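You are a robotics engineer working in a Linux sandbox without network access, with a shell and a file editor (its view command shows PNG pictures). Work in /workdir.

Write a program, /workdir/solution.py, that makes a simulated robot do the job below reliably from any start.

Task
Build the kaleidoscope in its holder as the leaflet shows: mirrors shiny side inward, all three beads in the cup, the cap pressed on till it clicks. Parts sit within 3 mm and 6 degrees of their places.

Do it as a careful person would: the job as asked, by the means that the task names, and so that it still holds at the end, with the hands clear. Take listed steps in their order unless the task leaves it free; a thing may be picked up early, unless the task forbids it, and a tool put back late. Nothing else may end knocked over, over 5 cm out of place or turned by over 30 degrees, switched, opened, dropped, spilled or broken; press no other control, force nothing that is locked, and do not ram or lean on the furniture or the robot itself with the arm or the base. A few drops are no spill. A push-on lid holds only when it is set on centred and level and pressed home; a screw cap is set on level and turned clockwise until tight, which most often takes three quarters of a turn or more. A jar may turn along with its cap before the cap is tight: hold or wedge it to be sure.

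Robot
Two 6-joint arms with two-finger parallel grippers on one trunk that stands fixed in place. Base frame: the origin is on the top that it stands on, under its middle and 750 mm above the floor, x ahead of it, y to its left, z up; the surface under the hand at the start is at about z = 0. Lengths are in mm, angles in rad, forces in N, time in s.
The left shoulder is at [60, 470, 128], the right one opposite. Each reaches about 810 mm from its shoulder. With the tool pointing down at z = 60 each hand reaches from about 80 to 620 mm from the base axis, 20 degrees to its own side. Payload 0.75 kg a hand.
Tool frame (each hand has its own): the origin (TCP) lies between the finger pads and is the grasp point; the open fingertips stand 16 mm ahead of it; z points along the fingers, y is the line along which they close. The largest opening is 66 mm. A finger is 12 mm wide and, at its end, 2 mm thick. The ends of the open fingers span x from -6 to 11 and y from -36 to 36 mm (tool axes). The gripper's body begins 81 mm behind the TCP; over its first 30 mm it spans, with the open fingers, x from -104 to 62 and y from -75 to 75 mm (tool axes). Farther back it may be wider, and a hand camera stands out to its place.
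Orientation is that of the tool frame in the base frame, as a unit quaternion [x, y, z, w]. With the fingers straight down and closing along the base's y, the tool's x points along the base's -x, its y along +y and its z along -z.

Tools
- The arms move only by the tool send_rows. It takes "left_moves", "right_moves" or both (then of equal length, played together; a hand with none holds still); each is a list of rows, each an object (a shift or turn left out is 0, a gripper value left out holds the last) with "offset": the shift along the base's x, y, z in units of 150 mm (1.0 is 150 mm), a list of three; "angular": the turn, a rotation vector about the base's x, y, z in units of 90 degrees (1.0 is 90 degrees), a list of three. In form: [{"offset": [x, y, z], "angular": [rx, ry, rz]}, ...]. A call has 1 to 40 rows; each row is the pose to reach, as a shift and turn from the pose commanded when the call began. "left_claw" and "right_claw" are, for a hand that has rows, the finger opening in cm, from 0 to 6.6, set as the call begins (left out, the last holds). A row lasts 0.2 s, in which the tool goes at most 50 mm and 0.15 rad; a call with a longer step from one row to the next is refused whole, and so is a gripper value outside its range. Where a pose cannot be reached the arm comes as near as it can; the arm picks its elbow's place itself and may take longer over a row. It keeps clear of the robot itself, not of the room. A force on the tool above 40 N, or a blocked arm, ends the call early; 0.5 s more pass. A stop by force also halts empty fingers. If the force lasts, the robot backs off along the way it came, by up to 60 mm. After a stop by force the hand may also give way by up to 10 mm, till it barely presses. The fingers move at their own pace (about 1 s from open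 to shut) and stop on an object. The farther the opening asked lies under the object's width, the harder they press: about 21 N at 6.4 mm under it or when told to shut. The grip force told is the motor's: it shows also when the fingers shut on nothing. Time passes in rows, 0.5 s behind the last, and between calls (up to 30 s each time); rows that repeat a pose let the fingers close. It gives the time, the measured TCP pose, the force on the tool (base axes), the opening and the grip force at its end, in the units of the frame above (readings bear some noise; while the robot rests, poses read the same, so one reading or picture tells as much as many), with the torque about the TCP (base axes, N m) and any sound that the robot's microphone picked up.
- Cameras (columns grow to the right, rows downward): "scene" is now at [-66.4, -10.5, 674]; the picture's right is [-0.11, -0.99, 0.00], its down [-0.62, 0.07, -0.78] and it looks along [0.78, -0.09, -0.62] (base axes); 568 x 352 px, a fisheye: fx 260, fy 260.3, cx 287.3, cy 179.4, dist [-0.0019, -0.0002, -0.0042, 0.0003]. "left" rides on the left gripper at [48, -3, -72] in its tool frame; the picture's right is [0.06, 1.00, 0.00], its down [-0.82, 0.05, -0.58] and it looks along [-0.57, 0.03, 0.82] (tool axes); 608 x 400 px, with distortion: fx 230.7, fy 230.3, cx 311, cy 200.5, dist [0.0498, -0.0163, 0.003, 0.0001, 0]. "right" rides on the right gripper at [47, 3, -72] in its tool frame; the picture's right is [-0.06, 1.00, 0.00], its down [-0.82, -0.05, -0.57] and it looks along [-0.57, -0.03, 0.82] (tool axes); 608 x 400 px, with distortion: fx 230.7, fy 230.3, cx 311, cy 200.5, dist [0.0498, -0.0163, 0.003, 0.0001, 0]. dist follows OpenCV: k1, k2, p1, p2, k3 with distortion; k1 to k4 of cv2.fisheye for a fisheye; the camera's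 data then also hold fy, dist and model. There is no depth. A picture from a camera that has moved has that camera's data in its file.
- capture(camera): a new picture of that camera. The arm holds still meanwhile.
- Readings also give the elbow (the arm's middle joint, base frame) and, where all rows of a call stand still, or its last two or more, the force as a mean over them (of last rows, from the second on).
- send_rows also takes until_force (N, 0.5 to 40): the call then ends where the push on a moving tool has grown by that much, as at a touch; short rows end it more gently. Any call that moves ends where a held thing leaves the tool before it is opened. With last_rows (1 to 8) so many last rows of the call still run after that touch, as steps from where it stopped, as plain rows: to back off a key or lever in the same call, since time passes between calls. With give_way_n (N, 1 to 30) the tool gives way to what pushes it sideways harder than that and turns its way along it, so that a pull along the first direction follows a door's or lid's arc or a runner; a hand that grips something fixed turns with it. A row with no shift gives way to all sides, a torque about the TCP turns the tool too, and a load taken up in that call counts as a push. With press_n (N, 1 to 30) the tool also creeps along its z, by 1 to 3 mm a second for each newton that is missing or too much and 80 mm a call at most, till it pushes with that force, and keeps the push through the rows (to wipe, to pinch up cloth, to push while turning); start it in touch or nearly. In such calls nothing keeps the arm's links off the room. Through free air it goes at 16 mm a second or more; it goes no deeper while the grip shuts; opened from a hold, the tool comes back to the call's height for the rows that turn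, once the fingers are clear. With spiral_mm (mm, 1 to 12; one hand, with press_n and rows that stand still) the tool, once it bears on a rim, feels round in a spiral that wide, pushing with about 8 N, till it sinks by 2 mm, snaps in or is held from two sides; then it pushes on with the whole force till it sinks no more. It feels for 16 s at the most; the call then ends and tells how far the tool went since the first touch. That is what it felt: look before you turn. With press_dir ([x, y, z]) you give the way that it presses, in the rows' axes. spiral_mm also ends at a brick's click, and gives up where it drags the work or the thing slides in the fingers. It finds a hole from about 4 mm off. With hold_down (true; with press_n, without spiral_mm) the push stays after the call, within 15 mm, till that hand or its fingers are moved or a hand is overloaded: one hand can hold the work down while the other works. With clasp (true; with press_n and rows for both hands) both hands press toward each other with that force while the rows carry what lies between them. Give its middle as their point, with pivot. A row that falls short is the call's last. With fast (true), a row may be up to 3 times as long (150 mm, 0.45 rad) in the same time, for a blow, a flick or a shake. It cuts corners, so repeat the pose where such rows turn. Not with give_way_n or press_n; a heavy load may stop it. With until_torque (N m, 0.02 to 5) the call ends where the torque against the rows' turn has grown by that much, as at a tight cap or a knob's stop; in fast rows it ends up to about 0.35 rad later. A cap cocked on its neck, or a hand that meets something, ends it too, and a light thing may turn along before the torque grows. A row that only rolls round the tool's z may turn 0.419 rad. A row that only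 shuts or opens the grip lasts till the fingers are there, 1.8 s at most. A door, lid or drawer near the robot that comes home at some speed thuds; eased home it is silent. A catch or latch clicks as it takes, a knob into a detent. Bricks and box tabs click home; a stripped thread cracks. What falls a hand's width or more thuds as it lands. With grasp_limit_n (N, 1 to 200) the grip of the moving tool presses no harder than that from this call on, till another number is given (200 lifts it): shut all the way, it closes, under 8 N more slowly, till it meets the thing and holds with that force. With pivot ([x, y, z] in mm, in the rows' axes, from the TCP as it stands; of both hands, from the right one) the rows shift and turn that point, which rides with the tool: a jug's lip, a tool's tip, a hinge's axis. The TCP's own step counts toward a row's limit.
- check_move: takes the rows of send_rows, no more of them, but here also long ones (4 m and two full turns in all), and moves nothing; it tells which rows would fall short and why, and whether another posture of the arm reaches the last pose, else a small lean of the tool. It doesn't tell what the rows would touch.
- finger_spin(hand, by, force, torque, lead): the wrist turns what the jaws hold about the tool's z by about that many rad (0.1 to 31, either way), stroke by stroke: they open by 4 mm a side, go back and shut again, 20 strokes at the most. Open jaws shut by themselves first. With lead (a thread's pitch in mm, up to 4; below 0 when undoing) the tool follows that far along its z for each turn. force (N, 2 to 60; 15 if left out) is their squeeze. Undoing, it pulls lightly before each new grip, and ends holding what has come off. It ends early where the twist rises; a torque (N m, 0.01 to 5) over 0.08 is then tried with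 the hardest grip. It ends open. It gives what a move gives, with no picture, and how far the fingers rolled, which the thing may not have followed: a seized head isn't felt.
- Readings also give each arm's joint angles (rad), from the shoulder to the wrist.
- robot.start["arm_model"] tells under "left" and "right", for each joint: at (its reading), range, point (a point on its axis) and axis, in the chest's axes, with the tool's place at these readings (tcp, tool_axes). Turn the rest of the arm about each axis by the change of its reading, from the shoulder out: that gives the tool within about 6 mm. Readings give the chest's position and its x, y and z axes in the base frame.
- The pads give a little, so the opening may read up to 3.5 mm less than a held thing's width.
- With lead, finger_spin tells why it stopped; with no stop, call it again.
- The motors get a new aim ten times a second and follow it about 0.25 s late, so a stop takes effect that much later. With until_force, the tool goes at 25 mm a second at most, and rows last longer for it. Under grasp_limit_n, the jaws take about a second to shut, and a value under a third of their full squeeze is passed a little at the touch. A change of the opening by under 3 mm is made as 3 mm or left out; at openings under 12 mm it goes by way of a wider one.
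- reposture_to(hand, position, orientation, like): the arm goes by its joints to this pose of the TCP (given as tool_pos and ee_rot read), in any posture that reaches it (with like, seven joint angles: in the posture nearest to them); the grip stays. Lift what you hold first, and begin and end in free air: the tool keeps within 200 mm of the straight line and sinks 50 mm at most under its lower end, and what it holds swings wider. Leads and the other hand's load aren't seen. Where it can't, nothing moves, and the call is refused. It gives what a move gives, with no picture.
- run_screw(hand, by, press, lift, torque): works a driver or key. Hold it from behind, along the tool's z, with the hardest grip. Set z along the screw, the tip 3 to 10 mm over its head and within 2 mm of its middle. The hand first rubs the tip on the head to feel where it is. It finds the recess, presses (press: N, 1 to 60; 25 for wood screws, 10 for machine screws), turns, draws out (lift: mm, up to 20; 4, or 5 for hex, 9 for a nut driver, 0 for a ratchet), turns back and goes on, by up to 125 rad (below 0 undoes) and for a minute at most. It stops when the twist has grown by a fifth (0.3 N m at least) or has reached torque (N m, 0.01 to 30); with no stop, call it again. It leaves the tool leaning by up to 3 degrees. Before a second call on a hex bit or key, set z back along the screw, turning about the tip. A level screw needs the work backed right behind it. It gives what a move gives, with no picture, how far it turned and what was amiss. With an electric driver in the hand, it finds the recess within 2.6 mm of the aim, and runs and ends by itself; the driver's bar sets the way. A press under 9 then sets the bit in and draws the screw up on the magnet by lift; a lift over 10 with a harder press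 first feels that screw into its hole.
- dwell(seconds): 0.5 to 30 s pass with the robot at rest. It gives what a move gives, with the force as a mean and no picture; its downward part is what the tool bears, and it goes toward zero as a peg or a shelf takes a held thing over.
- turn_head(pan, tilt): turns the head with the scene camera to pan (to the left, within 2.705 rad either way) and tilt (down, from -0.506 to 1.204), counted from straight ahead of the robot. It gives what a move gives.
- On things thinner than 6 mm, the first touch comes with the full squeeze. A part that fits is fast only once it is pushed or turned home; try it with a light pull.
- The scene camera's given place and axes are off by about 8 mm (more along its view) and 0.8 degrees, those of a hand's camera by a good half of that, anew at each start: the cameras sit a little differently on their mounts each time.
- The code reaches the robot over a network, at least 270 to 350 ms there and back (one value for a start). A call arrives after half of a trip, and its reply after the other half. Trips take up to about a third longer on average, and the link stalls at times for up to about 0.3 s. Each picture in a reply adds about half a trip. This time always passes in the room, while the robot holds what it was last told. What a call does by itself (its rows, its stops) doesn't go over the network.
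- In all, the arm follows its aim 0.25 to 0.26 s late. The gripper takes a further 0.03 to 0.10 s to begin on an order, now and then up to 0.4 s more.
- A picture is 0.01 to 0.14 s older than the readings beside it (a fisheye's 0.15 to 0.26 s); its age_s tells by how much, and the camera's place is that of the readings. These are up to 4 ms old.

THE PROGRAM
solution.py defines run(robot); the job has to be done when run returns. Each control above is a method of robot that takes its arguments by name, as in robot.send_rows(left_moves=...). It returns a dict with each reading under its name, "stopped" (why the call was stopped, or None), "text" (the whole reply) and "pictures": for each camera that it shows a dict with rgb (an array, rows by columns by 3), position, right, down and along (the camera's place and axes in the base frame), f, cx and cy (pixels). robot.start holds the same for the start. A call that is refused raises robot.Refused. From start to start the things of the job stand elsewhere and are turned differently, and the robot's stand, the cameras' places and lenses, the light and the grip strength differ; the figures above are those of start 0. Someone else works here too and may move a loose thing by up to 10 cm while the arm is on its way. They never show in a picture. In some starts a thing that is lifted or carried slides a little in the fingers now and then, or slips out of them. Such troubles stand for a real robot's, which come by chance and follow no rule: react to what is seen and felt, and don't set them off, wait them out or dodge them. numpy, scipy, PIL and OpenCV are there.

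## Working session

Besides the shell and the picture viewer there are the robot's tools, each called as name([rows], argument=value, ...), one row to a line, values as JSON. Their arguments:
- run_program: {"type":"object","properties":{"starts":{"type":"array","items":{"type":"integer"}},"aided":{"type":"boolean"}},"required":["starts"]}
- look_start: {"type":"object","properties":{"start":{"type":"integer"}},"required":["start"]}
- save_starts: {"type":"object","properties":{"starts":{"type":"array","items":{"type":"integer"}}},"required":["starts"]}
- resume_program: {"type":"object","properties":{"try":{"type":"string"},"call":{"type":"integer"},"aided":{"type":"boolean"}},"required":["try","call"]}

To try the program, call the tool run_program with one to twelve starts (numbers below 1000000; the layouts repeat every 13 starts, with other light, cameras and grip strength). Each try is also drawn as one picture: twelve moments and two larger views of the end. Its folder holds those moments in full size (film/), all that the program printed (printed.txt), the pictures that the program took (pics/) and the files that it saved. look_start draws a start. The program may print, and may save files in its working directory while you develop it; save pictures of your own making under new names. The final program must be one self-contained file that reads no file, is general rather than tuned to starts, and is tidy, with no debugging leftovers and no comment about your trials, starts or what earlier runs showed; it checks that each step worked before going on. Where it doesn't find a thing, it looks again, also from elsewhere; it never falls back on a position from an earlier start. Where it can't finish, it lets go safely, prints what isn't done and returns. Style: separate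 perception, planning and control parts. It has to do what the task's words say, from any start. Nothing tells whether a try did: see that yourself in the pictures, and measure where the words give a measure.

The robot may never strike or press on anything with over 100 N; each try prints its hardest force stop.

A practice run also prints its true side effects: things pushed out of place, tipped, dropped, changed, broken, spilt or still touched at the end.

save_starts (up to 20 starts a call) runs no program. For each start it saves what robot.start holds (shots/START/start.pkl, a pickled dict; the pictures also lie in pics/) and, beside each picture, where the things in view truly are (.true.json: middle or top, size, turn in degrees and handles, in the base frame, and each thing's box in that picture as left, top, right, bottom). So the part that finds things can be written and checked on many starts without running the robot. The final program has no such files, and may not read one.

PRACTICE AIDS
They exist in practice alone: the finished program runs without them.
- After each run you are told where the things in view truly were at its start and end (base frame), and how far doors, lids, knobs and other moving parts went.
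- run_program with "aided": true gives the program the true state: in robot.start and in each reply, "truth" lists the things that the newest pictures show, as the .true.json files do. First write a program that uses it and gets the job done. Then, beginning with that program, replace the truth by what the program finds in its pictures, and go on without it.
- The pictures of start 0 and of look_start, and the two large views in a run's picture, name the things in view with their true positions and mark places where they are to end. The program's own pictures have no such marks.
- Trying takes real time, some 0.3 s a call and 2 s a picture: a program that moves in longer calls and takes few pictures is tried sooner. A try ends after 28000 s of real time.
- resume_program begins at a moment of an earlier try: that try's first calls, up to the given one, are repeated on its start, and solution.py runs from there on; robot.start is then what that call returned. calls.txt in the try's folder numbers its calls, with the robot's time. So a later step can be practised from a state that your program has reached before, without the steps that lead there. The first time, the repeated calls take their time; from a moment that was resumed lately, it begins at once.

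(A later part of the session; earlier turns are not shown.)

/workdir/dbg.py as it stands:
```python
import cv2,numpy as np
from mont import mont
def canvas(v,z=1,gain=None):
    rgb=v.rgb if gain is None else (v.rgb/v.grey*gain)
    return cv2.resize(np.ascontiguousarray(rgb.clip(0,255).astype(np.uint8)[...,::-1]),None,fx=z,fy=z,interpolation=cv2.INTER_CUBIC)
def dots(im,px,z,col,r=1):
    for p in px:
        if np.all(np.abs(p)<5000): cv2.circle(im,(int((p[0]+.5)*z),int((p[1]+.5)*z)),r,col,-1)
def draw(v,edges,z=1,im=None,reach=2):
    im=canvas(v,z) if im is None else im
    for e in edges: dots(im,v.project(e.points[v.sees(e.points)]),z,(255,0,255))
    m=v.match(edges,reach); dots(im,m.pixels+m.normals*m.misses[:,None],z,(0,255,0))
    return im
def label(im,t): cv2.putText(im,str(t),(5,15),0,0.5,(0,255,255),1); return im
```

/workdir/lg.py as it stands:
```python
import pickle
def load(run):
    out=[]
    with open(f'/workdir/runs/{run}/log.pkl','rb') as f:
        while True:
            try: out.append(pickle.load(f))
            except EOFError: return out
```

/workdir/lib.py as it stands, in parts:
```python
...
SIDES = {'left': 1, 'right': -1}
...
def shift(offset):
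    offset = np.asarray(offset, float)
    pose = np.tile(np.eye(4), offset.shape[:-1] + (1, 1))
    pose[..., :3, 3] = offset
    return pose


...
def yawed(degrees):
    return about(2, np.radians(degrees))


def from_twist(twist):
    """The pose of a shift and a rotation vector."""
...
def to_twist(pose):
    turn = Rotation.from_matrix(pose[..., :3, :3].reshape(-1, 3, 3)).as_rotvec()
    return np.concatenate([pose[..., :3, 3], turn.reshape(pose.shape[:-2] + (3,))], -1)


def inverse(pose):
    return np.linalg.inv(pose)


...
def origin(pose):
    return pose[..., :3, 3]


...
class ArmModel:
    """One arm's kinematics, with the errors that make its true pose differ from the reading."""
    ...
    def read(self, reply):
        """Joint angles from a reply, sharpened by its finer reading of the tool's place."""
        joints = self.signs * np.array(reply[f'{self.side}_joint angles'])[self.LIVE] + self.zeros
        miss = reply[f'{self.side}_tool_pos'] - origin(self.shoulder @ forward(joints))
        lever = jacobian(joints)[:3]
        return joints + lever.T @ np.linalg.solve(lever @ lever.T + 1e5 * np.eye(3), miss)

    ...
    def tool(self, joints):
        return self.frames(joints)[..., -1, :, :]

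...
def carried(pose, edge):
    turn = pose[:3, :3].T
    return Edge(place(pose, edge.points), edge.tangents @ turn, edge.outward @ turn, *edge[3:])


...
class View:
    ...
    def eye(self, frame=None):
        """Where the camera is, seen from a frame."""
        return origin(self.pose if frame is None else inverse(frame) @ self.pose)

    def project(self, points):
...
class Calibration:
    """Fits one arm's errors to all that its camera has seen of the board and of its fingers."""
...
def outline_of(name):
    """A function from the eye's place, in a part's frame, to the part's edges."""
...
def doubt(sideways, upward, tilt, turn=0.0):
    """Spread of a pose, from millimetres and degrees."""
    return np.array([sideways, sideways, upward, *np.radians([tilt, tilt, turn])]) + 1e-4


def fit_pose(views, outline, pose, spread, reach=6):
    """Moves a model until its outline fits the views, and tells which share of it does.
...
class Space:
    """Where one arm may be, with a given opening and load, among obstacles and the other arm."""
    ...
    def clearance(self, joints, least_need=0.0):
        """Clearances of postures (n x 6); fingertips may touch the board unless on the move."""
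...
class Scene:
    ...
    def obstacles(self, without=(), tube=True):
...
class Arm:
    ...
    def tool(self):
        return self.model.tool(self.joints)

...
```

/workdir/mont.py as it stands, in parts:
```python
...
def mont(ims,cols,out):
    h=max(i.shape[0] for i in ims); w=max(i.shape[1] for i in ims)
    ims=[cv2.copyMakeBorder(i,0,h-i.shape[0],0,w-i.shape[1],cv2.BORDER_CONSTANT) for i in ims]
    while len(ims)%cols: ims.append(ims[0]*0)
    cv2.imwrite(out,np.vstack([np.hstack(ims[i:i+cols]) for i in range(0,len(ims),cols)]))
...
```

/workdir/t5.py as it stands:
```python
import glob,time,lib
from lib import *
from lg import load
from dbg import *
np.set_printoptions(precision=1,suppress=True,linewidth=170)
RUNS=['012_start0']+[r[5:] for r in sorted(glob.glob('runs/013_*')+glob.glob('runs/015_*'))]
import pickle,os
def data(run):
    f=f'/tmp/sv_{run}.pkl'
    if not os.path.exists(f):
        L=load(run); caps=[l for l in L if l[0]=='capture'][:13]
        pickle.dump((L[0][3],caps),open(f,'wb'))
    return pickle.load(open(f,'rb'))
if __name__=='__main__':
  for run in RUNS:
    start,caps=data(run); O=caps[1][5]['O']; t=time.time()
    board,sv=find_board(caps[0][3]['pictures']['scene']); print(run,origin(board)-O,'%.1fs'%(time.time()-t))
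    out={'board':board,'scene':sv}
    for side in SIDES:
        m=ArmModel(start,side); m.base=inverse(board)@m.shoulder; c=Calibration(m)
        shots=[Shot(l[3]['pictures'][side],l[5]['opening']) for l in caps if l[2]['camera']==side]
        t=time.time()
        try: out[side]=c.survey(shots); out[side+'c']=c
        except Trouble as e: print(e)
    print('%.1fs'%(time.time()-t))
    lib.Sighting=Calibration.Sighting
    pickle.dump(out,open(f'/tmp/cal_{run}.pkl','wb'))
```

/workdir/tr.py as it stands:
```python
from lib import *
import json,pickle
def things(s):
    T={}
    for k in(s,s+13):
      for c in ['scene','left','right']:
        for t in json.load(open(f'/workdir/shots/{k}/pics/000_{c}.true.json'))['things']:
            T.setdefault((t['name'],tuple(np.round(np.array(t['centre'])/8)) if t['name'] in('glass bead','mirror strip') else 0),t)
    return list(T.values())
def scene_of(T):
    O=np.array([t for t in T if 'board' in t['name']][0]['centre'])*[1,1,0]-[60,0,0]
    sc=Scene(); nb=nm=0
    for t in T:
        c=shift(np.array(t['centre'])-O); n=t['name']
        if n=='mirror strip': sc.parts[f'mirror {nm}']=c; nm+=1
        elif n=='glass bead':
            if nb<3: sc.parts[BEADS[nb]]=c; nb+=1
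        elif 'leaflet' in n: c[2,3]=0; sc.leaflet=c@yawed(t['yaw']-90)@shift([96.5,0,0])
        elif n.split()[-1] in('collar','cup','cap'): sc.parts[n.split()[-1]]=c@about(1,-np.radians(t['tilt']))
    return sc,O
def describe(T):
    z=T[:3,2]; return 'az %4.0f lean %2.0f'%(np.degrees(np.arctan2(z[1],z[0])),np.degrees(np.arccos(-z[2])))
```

```bash
cd /workdir; cat > t10.py <<'E'
from t5 import *
import sys
lib.Sighting=Calibration.Sighting; lib.DEBUG=1
run=sys.argv[1]; V=pickle.load(open(f'/tmp/views_{run}.pkl','rb')); want=sys.argv[2]; stages=sys.argv[3].split(',')
rng=np.random.default_rng(1); ims=[]
FAC={'0':60,'1':-60,'2':180}
for n,tag,side,v,mount,T,load_ in V:
    w=tag.split()
    if want not in tag or ' '.join(w[:-2] if want in('mirror','bead') else w[:-1]) not in stages: continue
    name=' '.join(w[-2:]) if want in('mirror','bead') else w[-1]
    C=[t for t in T if want in t['name']]
    if not C: print(n,tag,'no truth'); continue
    if want=='mirror':
        on=w[0] in('hover','watch','down')
        t=max(C,key=lambda t:t['centre'][2]) if on else min(C,key=lambda t:abs(t['centre'][1]+170+60*int(w[-1])))
        yaw=t['yaw']-90
        if on and np.cos(np.radians(yaw-FAC[w[-1]]))<0: yaw+=180
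        true=shift(t['centre'])@yawed(yaw)
    else:
        t=min(C,key=lambda t:np.linalg.norm(t['centre']-v.eye())); true=shift(t['centre'])
    res=[]
    for k in range(4):
        g=true@from_twist(rng.normal(0,1,6)*doubt(2,1.5,1,1*(want=='mirror')))
        f=fit_pose([v],outline_of(name),g,doubt(3,2,1.5,1.5*(want=='mirror')),12); res.append(to_twist(inverse(true)@f.pose)*[1,1,1,57,57,57])
    print(n,tag,'tilt',t['tilt'],'%.2f'%f.share,np.mean(res,0),'sd',np.std(res,0))
    im=draw(v,[carried(f.pose,e) for e in outline_of(name)(v.eye(f.pose))],1); ims.append(label(im,'%d %s'%(n,tag)))
mont(ims[:12],3,'v/a.png')
E
python3 t10.py 012_start0 mirror ready,half,hover,watch; for p in collar cup cap bead; do cp v/a.png v/b.png; python3 t10.py 012_start0 $p ready,half,open,lifted,hover,watch,after; done;  python3 t10.py 012_start0 mirror ready,hover,watch >/dev/null
```

```text
34 ready mirror 0 tilt 1 1.00 [ 0.2 -0.  -0.   0.1 -0.5  0.2] sd [0.1 0.  0.5 0.  0.3 0.2]
38 half mirror 0 tilt 1 0.97 [ 0.4 -0.2  0.2 -0.  -0.6  0. ] sd [0.4 0.  0.2 0.  0.2 0.4]
52 hover mirror 0 tilt 2 0.99 [-0.6  0.3  0.   0.1 -1.4 -0.2] sd [0.1 0.  0.1 0.  0.3 0.1]
55 hover mirror 0 tilt 1 0.99 [-0.   0.2  0.3  0.1 -0.9 -0.9] sd [0.2 0.  0.1 0.  0.2 0.9]
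57 watch mirror 0 tilt 1 0.38 [ 1.  -0.2 -0.6 -0.1 -0.8 -0. ] sd [1.4 0.4 1.5 0.1 0.3 1. ]
88 ready mirror 1 tilt 1 0.86 [-0.4 -1.  -1.6  0.2 -0.9  0.3] sd [0.  1.2 0.8 0.8 0.  0.2]
92 half mirror 1 tilt 1 0.32 [-1.9 -0.6 -0.9  0.1  0.8  1. ] sd [1.4 0.8 1.5 0.6 1.7 1.4]
107 hover mirror 1 tilt 0 0.96 [-0.1  0.3 -0.8  0.5 -0.4  0.4] sd [0.1 0.9 0.8 1.5 0.  0.7]
109 hover mirror 1 tilt 0 0.96 [-0.2 -2.4  0.3  0.4 -0.5 -0.2] sd [0.2 1.8 1.6 1.6 0.  0.7]
111 watch mirror 1 tilt 0 0.85 [ 0.3  0.2  0.2  0.2 -0.8 -0.4] sd [0.6 0.  0.4 0.  0.2 1. ]
142 ready mirror 2 tilt 1 1.00 [ 0.5  0.1  0.4 -0.2 -0.9 -0.2] sd [0.1 0.7 0.8 0.9 0.1 0.1]
146 half mirror 2 tilt 1 0.96 [ 0.2 -0.7 -0.8  1.1 -0.8 -0.5] sd [0.1 1.4 1.1 1.2 0.  0.3]
162 hover mirror 2 tilt 4 0.87 [ 0.6  0.1 -0.7  0.5  0.4  0.4] sd [0.2 0.3 0.7 0.7 0.  0.7]
169 hover mirror 2 tilt 4 0.98 [ 0.  -0.1 -0.3 -0.6 -0.4  0.2] sd [0.1 1.8 0.8 0.5 0.  0.4]
171 watch mirror 2 tilt 4 0.00 [-0.3  0.8 -0.5 -0.5  0.1 -0.1] sd [1.7 1.7 1.8 0.9 0.7 0.6]
202 ready collar tilt 0 0.97 [ 0.2  0.1 -0.1 -0.1  0.4  0. ] sd [0.  0.1 0.1 0.2 0.1 0. ]
206 half collar tilt 0 0.79 [ 0.1 -0.  -0.1 -0.7  0.1 -0. ] sd [0.1 0.1 0.3 0.8 0.3 0. ]
217 open collar tilt 0 0.65 [ 0.2  0.4 -0.4 -1.2  0.2  0. ] sd [0.2 0.6 0.7 0.4 0.5 0. ]
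224 lifted collar tilt 0 0.91 [ 0.5  0.4 -0.2 -1.  -0.6 -0. ] sd [0.  0.  0.  0.  0.1 0. ]
226 hover collar tilt 0 0.75 [ 0.1  1.  -0.1 -1.5 -0.6 -0. ] sd [0.2 0.3 0.5 0.6 0.1 0. ]
233 hover collar tilt 1 0.71 [-0.1  1.3 -0.9 -1.9  1.2  0. ] sd [0.2 0.4 0.5 0.3 0.3 0. ]
235 watch collar tilt 1 0.79 [ 0.3 -1.4  0.4 -0.7  0.2  0. ] sd [0.3 0.8 0.5 0.3 0.3 0. ]
256 after collar tilt 0 0.62 [ 0.5  0.9 -0.6  1.2 -1.2 -0. ] sd [0.1 0.2 0.1 0.7 0.2 0. ]
261 ready cup tilt 0 0.89 [-0.3 -0.9 -0.4 -0.3 -0.   0. ] sd [0.  0.1 0.  0.1 0.1 0. ]
266 half cup tilt 0 0.82 [-0.3 -0.7 -0.2 -0.2 -0.1 -0. ] sd [0.  0.1 0.  0.1 0.  0. ]
271 open cup tilt 0 0.72 [-0.2 -0.7 -0.1 -0.1 -0.  -0. ] sd [0. 0. 0. 0. 0. 0.]
278 lifted cup tilt 0 0.62 [ 0.4 -0.2 -0.1 -0.2 -0.5 -0. ] sd [0.  0.1 0.  0.  0.  0. ]
280 hover cup tilt 0 0.59 [-0.2 -1.1  0.1 -0.6 -0.5 -0. ] sd [0. 0. 0. 0. 0. 0.]
287 hover cup tilt 0 0.57 [ 0.2 -1.1  0.2 -0.4  0.4  0. ] sd [0.  0.  0.  0.  0.1 0. ]
289 watch cup tilt 0 0.54 [ 2.3  1.5 -0.8  0.1  0.4  0. ] sd [0.2 0.1 0.2 0.3 0.4 0. ]
302 after cup tilt 0 0.87 [ 0.  -1.3 -0.5 -0.5  0.   0. ] sd [0.  0.2 0.1 0.2 0.1 0. ]
455 ready cap tilt 0 1.00 [-0.4  0.6  0.   0.3 -0.7  0. ] sd [0.  0.  0.  0.1 0.  0. ]
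459 half cap tilt 0 0.99 [-0.1  0.5  0.   0.3 -0.7 -0. ] sd [0.  0.  0.  0.1 0.  0. ]
465 open cap tilt 0 0.92 [-0.1  0.9 -0.1  0.1 -0.6 -0. ] sd [0.  0.  0.  0.1 0.  0. ]
472 lifted cap tilt 0 0.99 [-0.1  1.5  0.2 -0.  -1.  -0. ] sd [0. 0. 0. 0. 0. 0.]
474 hover cap tilt 0 0.97 [-0.2  0.2 -0.2 -0.3 -0.8 -0. ] sd [0. 0. 0. 0. 0. 0.]
481 hover cap tilt 0 0.95 [-0.3 -0.3  0.2 -0.3 -0.2 -0. ] sd [0.  0.  0.  0.1 0.1 0. ]
483 watch cap tilt 0 0.66 [ 0.5  0.   0.9  0.4  0.3 -0. ] sd [0.1 0.1 0.1 0.2 0.2 0. ]
500 after cap tilt 0 1.00 [-0.4  0.1  0.1 -0.4 -0.5  0. ] sd [0.  0.  0.  0.1 0.1 0. ]
311 ready red bead tilt 0 0.00 [-0.9  0.5  0.1 -0.2  0.6  0. ] sd [0.9 0.9 0.5 0.7 0.6 0. ]
317 half red bead tilt 0 0.00 [-0.6 -2.8 -0.2  0.5 -0.1 -0. ] sd [3.4 0.8 0.3 0.9 0.7 0. ]
324 open red bead tilt 0 0.00 [ 0.9  0.4 -0.5 -0.4  0.2 -0. ] sd [0.6 1.6 1.5 0.6 0.9 0. ]
331 lifted red bead tilt 0 0.00 [ 0.4  0.6  0.1  0.2 -0.1 -0. ] sd [1.4 1.  0.8 0.4 1.  0. ]
333 hover red bead tilt 1 0.85 [-0.  -2.3 -0.3  0.3 -0.7  0. ] sd [0.  0.5 0.2 0.1 0.3 0. ]
340 hover red bead tilt 1 0.70 [-0.8 -2.8 -0.3  0.2  0.5 -0. ] sd [0.1 1.  0.4 0.9 1.2 0. ]
342 watch red bead tilt 1 0.62 [ 0.3  0.5 -0.   0.   0.7  0. ] sd [0.3 0.4 0.1 0.6 0.9 0. ]
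354 after red bead tilt 0 0.21 [ 3.5  0.5 -1.6  0.5  0.3  0. ] sd [1.7 0.6 0.6 1.5 0.5 0. ]
359 ready yellow bead tilt 0 1.00 [ 1.1  0.8 -0.9  0.4 -0.3 -0. ] sd [0.8 0.  0.9 1.6 0.9 0. ]
364 half yellow bead tilt 0 1.00 [ 1.7  0.9 -1.2  0.2 -0.7 -0. ] sd [0.7 0.  0.6 0.5 0.4 0. ]
369 open yellow bead tilt 0 0.88 [ 1.7  0.7 -1.3 -0.3 -0.3 -0. ] sd [0.3 0.  0.3 0.9 1.3 0. ]
376 lifted yellow bead tilt 2 0.85 [ 1.9  0.6 -2.2  1.   0.3 -0. ] sd [0.5 0.  0.4 1.2 0.6 0. ]
378 hover yellow bead tilt 2 0.80 [-0.5 -2.1 -1.3  0.5  0.4  0. ] sd [0.  0.1 0.1 0.7 0.8 0. ]
385 hover yellow bead tilt 2 0.75 [-0.1 -1.8 -1.  -0.6 -0.5  0. ] sd [0.1 0.5 0.4 0.5 0.8 0. ]
387 watch yellow bead tilt 2 0.75 [-1.2  1.6 -0.8 -0.5  0.1 -0. ] sd [1.2 1.8 0.6 0.9 0.7 0. ]
400 after yellow bead tilt 0 0.29 [-0.5 -0.4 -0.2  0.3  0.7  0. ] sd [0.1 0.4 0.4 1.  0.9 0. ]
405 ready green bead tilt 0 0.00 [-0.3  1.4 -1.   0.5 -0.  -0. ] sd [1.2 1.6 0.9 0.5 0.9 0. ]
410 half green bead tilt 0 0.96 [ 1.8 -2.5 -1.8  0.3  0.4 -0. ] sd [0.8 1.2 1.  0.6 1.  0. ]
415 open green bead tilt 0 0.96 [ 2.2 -3.1 -1.5 -0.4  0.4  0. ] sd [0.  0.1 0.  0.3 0.7 0. ]
422 lifted green bead tilt 1 0.75 [ 1.1 -1.2 -1.1  0.3  0.6 -0. ] sd [0.2 0.3 0.2 0.8 0.7 0. ]
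424 hover green bead tilt 1 0.65 [ 0.4 -1.7 -0.5  0.3  0.1 -0. ] sd [0.1 0.6 0.3 1.1 1.6 0. ]
431 hover green bead tilt 1 0.65 [-0.7 -0.9 -0.2 -0.6  0.2  0. ] sd [0.  0.7 0.4 0.8 0.7 0. ]
433 watch green bead tilt 1 0.61 [ 0.1  0.2  0.9  0.8 -0.1  0. ] sd [0.9 1.3 0.3 0.9 0.9 0. ]
446 after green bead tilt 0 0.17 [-0.4 -2.8  1.5  1.2  0.5 -0. ] sd [0.4 2.1 1.7 0.4 0.4 0. ]
```

View /workdir/v/a.png

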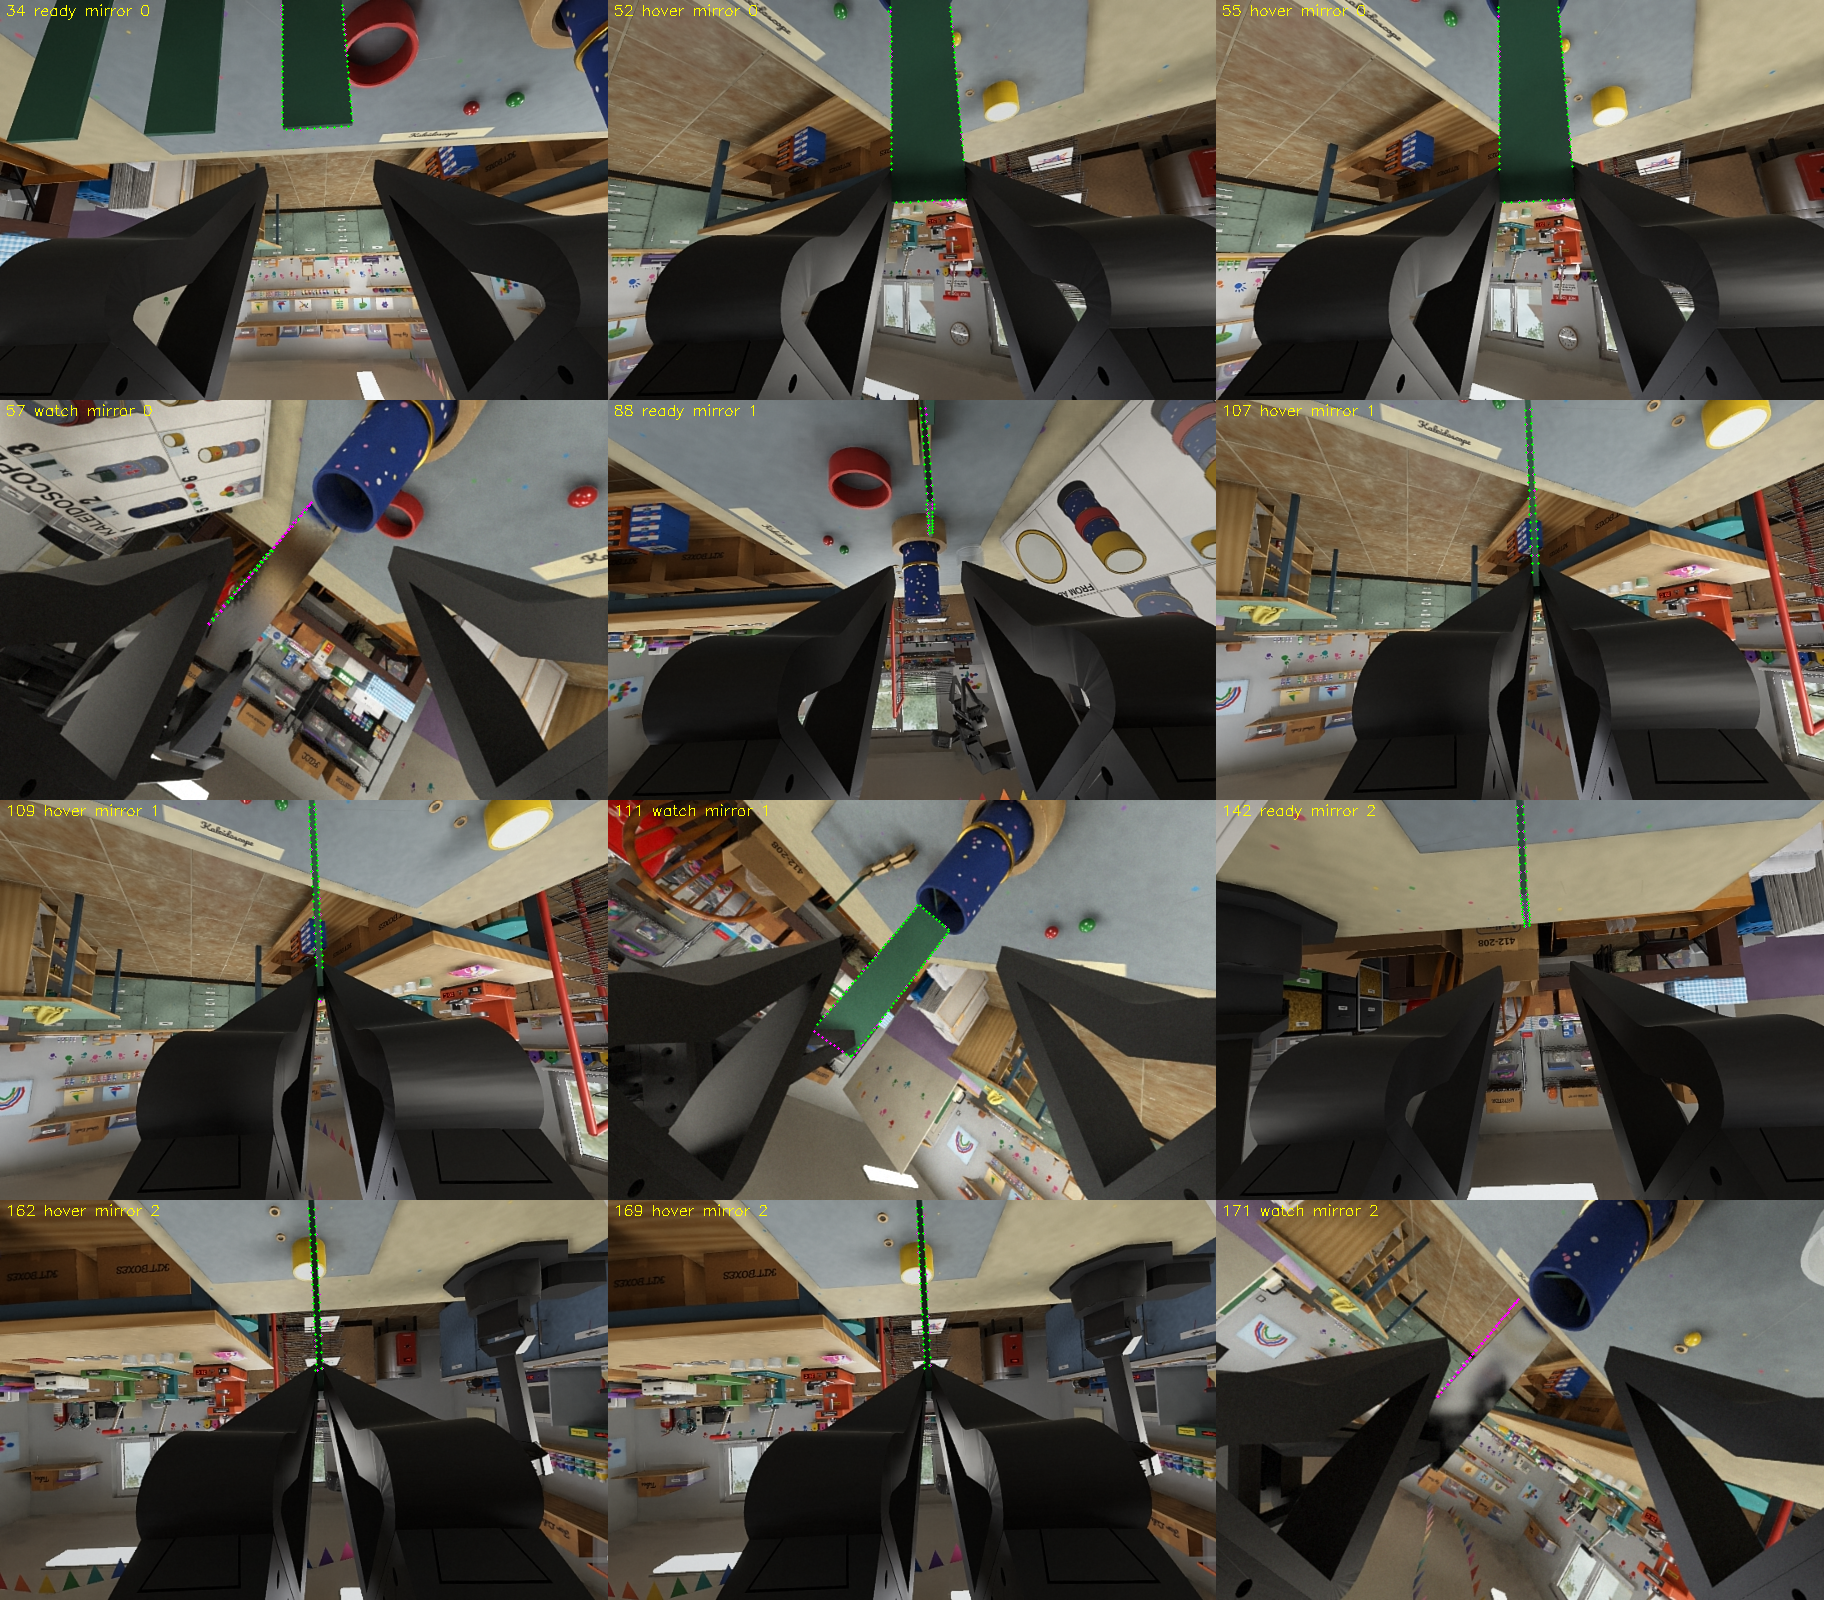

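```bash
cd /workdir; cat > t11.py <<'E'
from t5 import *
lib.Sighting=Calibration.Sighting
V={v[0]:v for v in pickle.load(open('/tmp/views_012_start0.pkl','rb'))}
ims=[]
for n in (57,171,186):
    v=V[n][3]; print(v.eye()); px=v.project(np.array([[0,0,190.]]))[0]
    im=cv2.getRectSubPix(v.rgb,(200,200),tuple(px)); ims.append(cv2.resize(im.clip(0,255).astype(np.uint8)[...,::-1],None,fx=3,fy=3,interpolation=cv2.INTER_CUBIC))
mont(ims,3,'v/a.png')
E
python3 t11.py
```

```text
[ 15.6 135.5 239.1]
[-133.3  -27.3  239.2]
[-136.7  -30.7  233.8]
```

View /workdir/v/a.png

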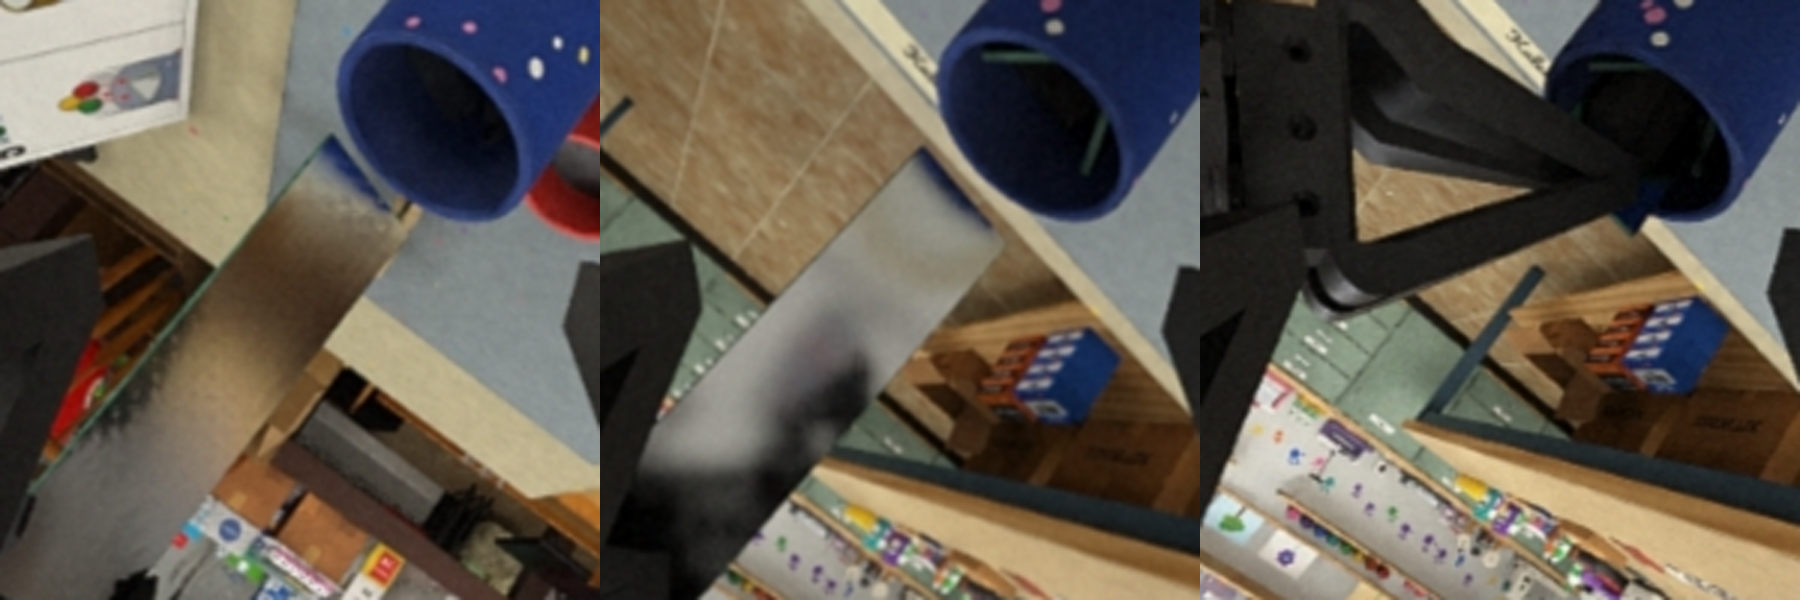

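```bash
cd /workdir; cat > t12.py <<'E'
from t5 import *
import tr,glob
for s in range(13):
    T=tr.things(s); print(s,[(t['name'].split()[-1],t['yaw']) for t in T if t['name'].split()[-1] in('board','tube','strip')])
PARK=np.array([0.25,-0.15,-0.05,0,1.6,0])
for s in range(26):
    st=pickle.load(open(f'shots/{s}/start.pkl','rb')); sc,O=tr.scene_of(tr.things(s%13)); out=[]
    for side in SIDES:
        m=ArmModel(st,side); m.base=shift(-O)@m.shoulder; q=m.read(st); p=PARK*[-SIDES[side],1,1,1,1,1]
        Q=np.linspace(q,p,40); c=Space(m,sc.obstacles(),66).clearance(Q,18)*18
        out.append('%s %s c0 %.0f min %.0f'%(side,st[side+'_tool_pos'],c[0],c.min()))
    print(s,O,out)
print(origin(m.tool(p))+O)
E
python3 t12.py
```

```text
0 [('strip', 90.0), ('strip', 90.0), ('strip', 90.0), ('tube', 90.0), ('board', 90.0)]
1 [('strip', 90.0), ('strip', 90.0), ('strip', 90.0), ('tube', 90.0), ('board', 90.0)]
2 [('strip', 90.0), ('strip', 90.0), ('strip', 90.0), ('tube', 90.0), ('board', 90.0)]
3 [('strip', 90.0), ('strip', 90.0), ('strip', 90.0), ('tube', 90.0), ('board', 90.0)]
4 [('strip', 90.0), ('strip', 90.0), ('strip', 90.0), ('tube', 90.0), ('board', 90.0)]
5 [('strip', 90.0), ('strip', 90.0), ('strip', 90.0), ('tube', 90.0), ('board', 90.0)]
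6 [('strip', 90.0), ('strip', 90.0), ('strip', 90.0), ('tube', 90.0), ('board', 90.0)]
7 [('strip', 90.0), ('strip', 90.0), ('strip', 90.0), ('tube', 90.0), ('board', 90.0)]
8 [('strip', 90.0), ('strip', 90.0), ('strip', 90.0), ('tube', 90.0), ('board', 90.0)]
9 [('strip', 90.0), ('strip', 90.0), ('strip', 90.0), ('tube', 90.0), ('board', 90.0)]
10 [('strip', 90.0), ('strip', 90.0), ('strip', 90.0), ('tube', 90.0), ('board', 90.0)]
11 [('strip', 90.0), ('strip', 90.0), ('strip', 90.0), ('tube', 90.0), ('board', 90.0)]
12 [('strip', 90.0), ('strip', 90.0), ('strip', 90.0), ('tube', 90.0), ('board', 90.0)]
0 [470.  25.   0.] ['left [261.5, 125.1, 306.0] c0 51 min 51', 'right [340.5, -89.5, 263.1] c0 65 min 65']
1 [470.  25.   0.] ['left [317.1, 156.2, 264.3] c0 87 min 87', 'right [325.2, -135.6, 263.8] c0 104 min 104']
2 [420. -25.   0.] ['left [343.5, 83.1, 262.9] c0 131 min 131', 'right [296.6, -192.6, 264.9] c0 103 min 103']
3 [470. -75.   0.] ['left [283.5, 54.0, 263.1] c0 84 min 84', 'right [409.9, -366.7, 264.4] c0 132 min 132']
4 [470.  25.   0.] ['left [308.3, 174.0, 264.3] c0 96 min 96', 'right [278.3, -74.2, 286.0] c0 97 min 97']
5 [470.  25.   0.] ['left [310.5, 169.6, 304.4] c0 124 min 124', 'right [341.9, -84.0, 262.5] c0 89 min 89']
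6 [470.  25.   0.] ['left [323.3, 143.8, 284.0] c0 133 min 133', 'right [320.5, -147.2, 263.9] c0 126 min 126']
7 [470. -75.   0.] ['left [342.8, 87.0, 262.6] c0 139 min 139', 'right [312.2, -732.5, 254.8] c0 146 min 144']
8 [470.  25.   0.] ['left [311.8, 166.7, 264.0] c0 80 min 80', 'right [327.3, -132.4, 263.7] c0 103 min 103']
9 [470.  25.   0.] ['left [256.6, 134.7, 304.8] c0 82 min 82', 'right [331.0, -120.7, 263.6] c0 110 min 110']
10 [470.  25.   0.] ['left [267.3, 111.6, 292.4] c0 94 min 94', 'right [320.8, -145.0, 263.7] c0 113 min 113']
11 [470. -25.   0.] ['left [333.5, 116.8, 263.4] c0 124 min 124', 'right [295.6, -193.6, 264.5] c0 111 min 111']
12 [470.  25.   0.] ['left [305.8, 178.0, 264.3] c0 99 min 99', 'right [326.1, -133.4, 263.3] c0 133 min 133']
13 [470.  25.   0.] ['left [298.4, 190.2, 264.7] c0 70 min 70', 'right [334.4, -109.3, 263.3] c0 86 min 86']
14 [470.  25.   0.] ['left [260.9, 125.0, 295.4] c0 59 min 59', 'right [315.6, -157.8, 264.1] c0 97 min 97']
15 [420. -25.   0.] ['left [336.9, 106.9, 263.1] c0 147 min 147', 'right [316.0, -157.0, 263.8] c0 120 min 120']
16 [470. -75.   0.] ['left [396.1, 469.2, 257.2] c0 179 min 178', 'right [334.7, -250.7, 264.7] c0 129 min 129']
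17 [470.  25.   0.] ['left [305.5, 178.5, 264.3] c0 94 min 94', 'right [333.3, -115.5, 263.3] c0 117 min 117']
18 [470.  25.   0.] ['left [301.7, 184.7, 264.8] c0 88 min 88', 'right [352.9, -685.8, 255.5] c0 179 min 178']
19 [470.  25.   0.] ['left [276.1, 84.8, 285.8] c0 105 min 105', 'right [317.3, -153.9, 264.1] c0 124 min 124']
20 [470. -75.   0.] ['left [334.4, 115.9, 263.2] c0 131 min 131', 'right [309.7, -169.7, 298.6] c0 122 min 122']
21 [470.  25.   0.] ['left [321.2, 146.9, 263.8] c0 87 min 87', 'right [318.0, -153.7, 263.9] c0 96 min 96']
22 [470.  25.   0.] ['left [308.1, 174.0, 264.3] c0 98 min 98', 'right [332.6, -117.3, 263.5] c0 106 min 106']
23 [470.  25.   0.] ['left [326.2, 136.3, 263.6] c0 121 min 121', 'right [317.9, -151.9, 263.8] c0 111 min 111']
24 [470. -25.   0.] ['left [334.3, 114.3, 262.8] c0 125 min 125', 'right [322.3, -143.7, 263.8] c0 130 min 130']
25 [470.  25.   0.] ['left [317.0, 156.0, 264.2] c0 109 min 109', 'right [273.4, -90.2, 304.5] c0 114 min 114']
[ 391.4 -385.5  296.3]
```

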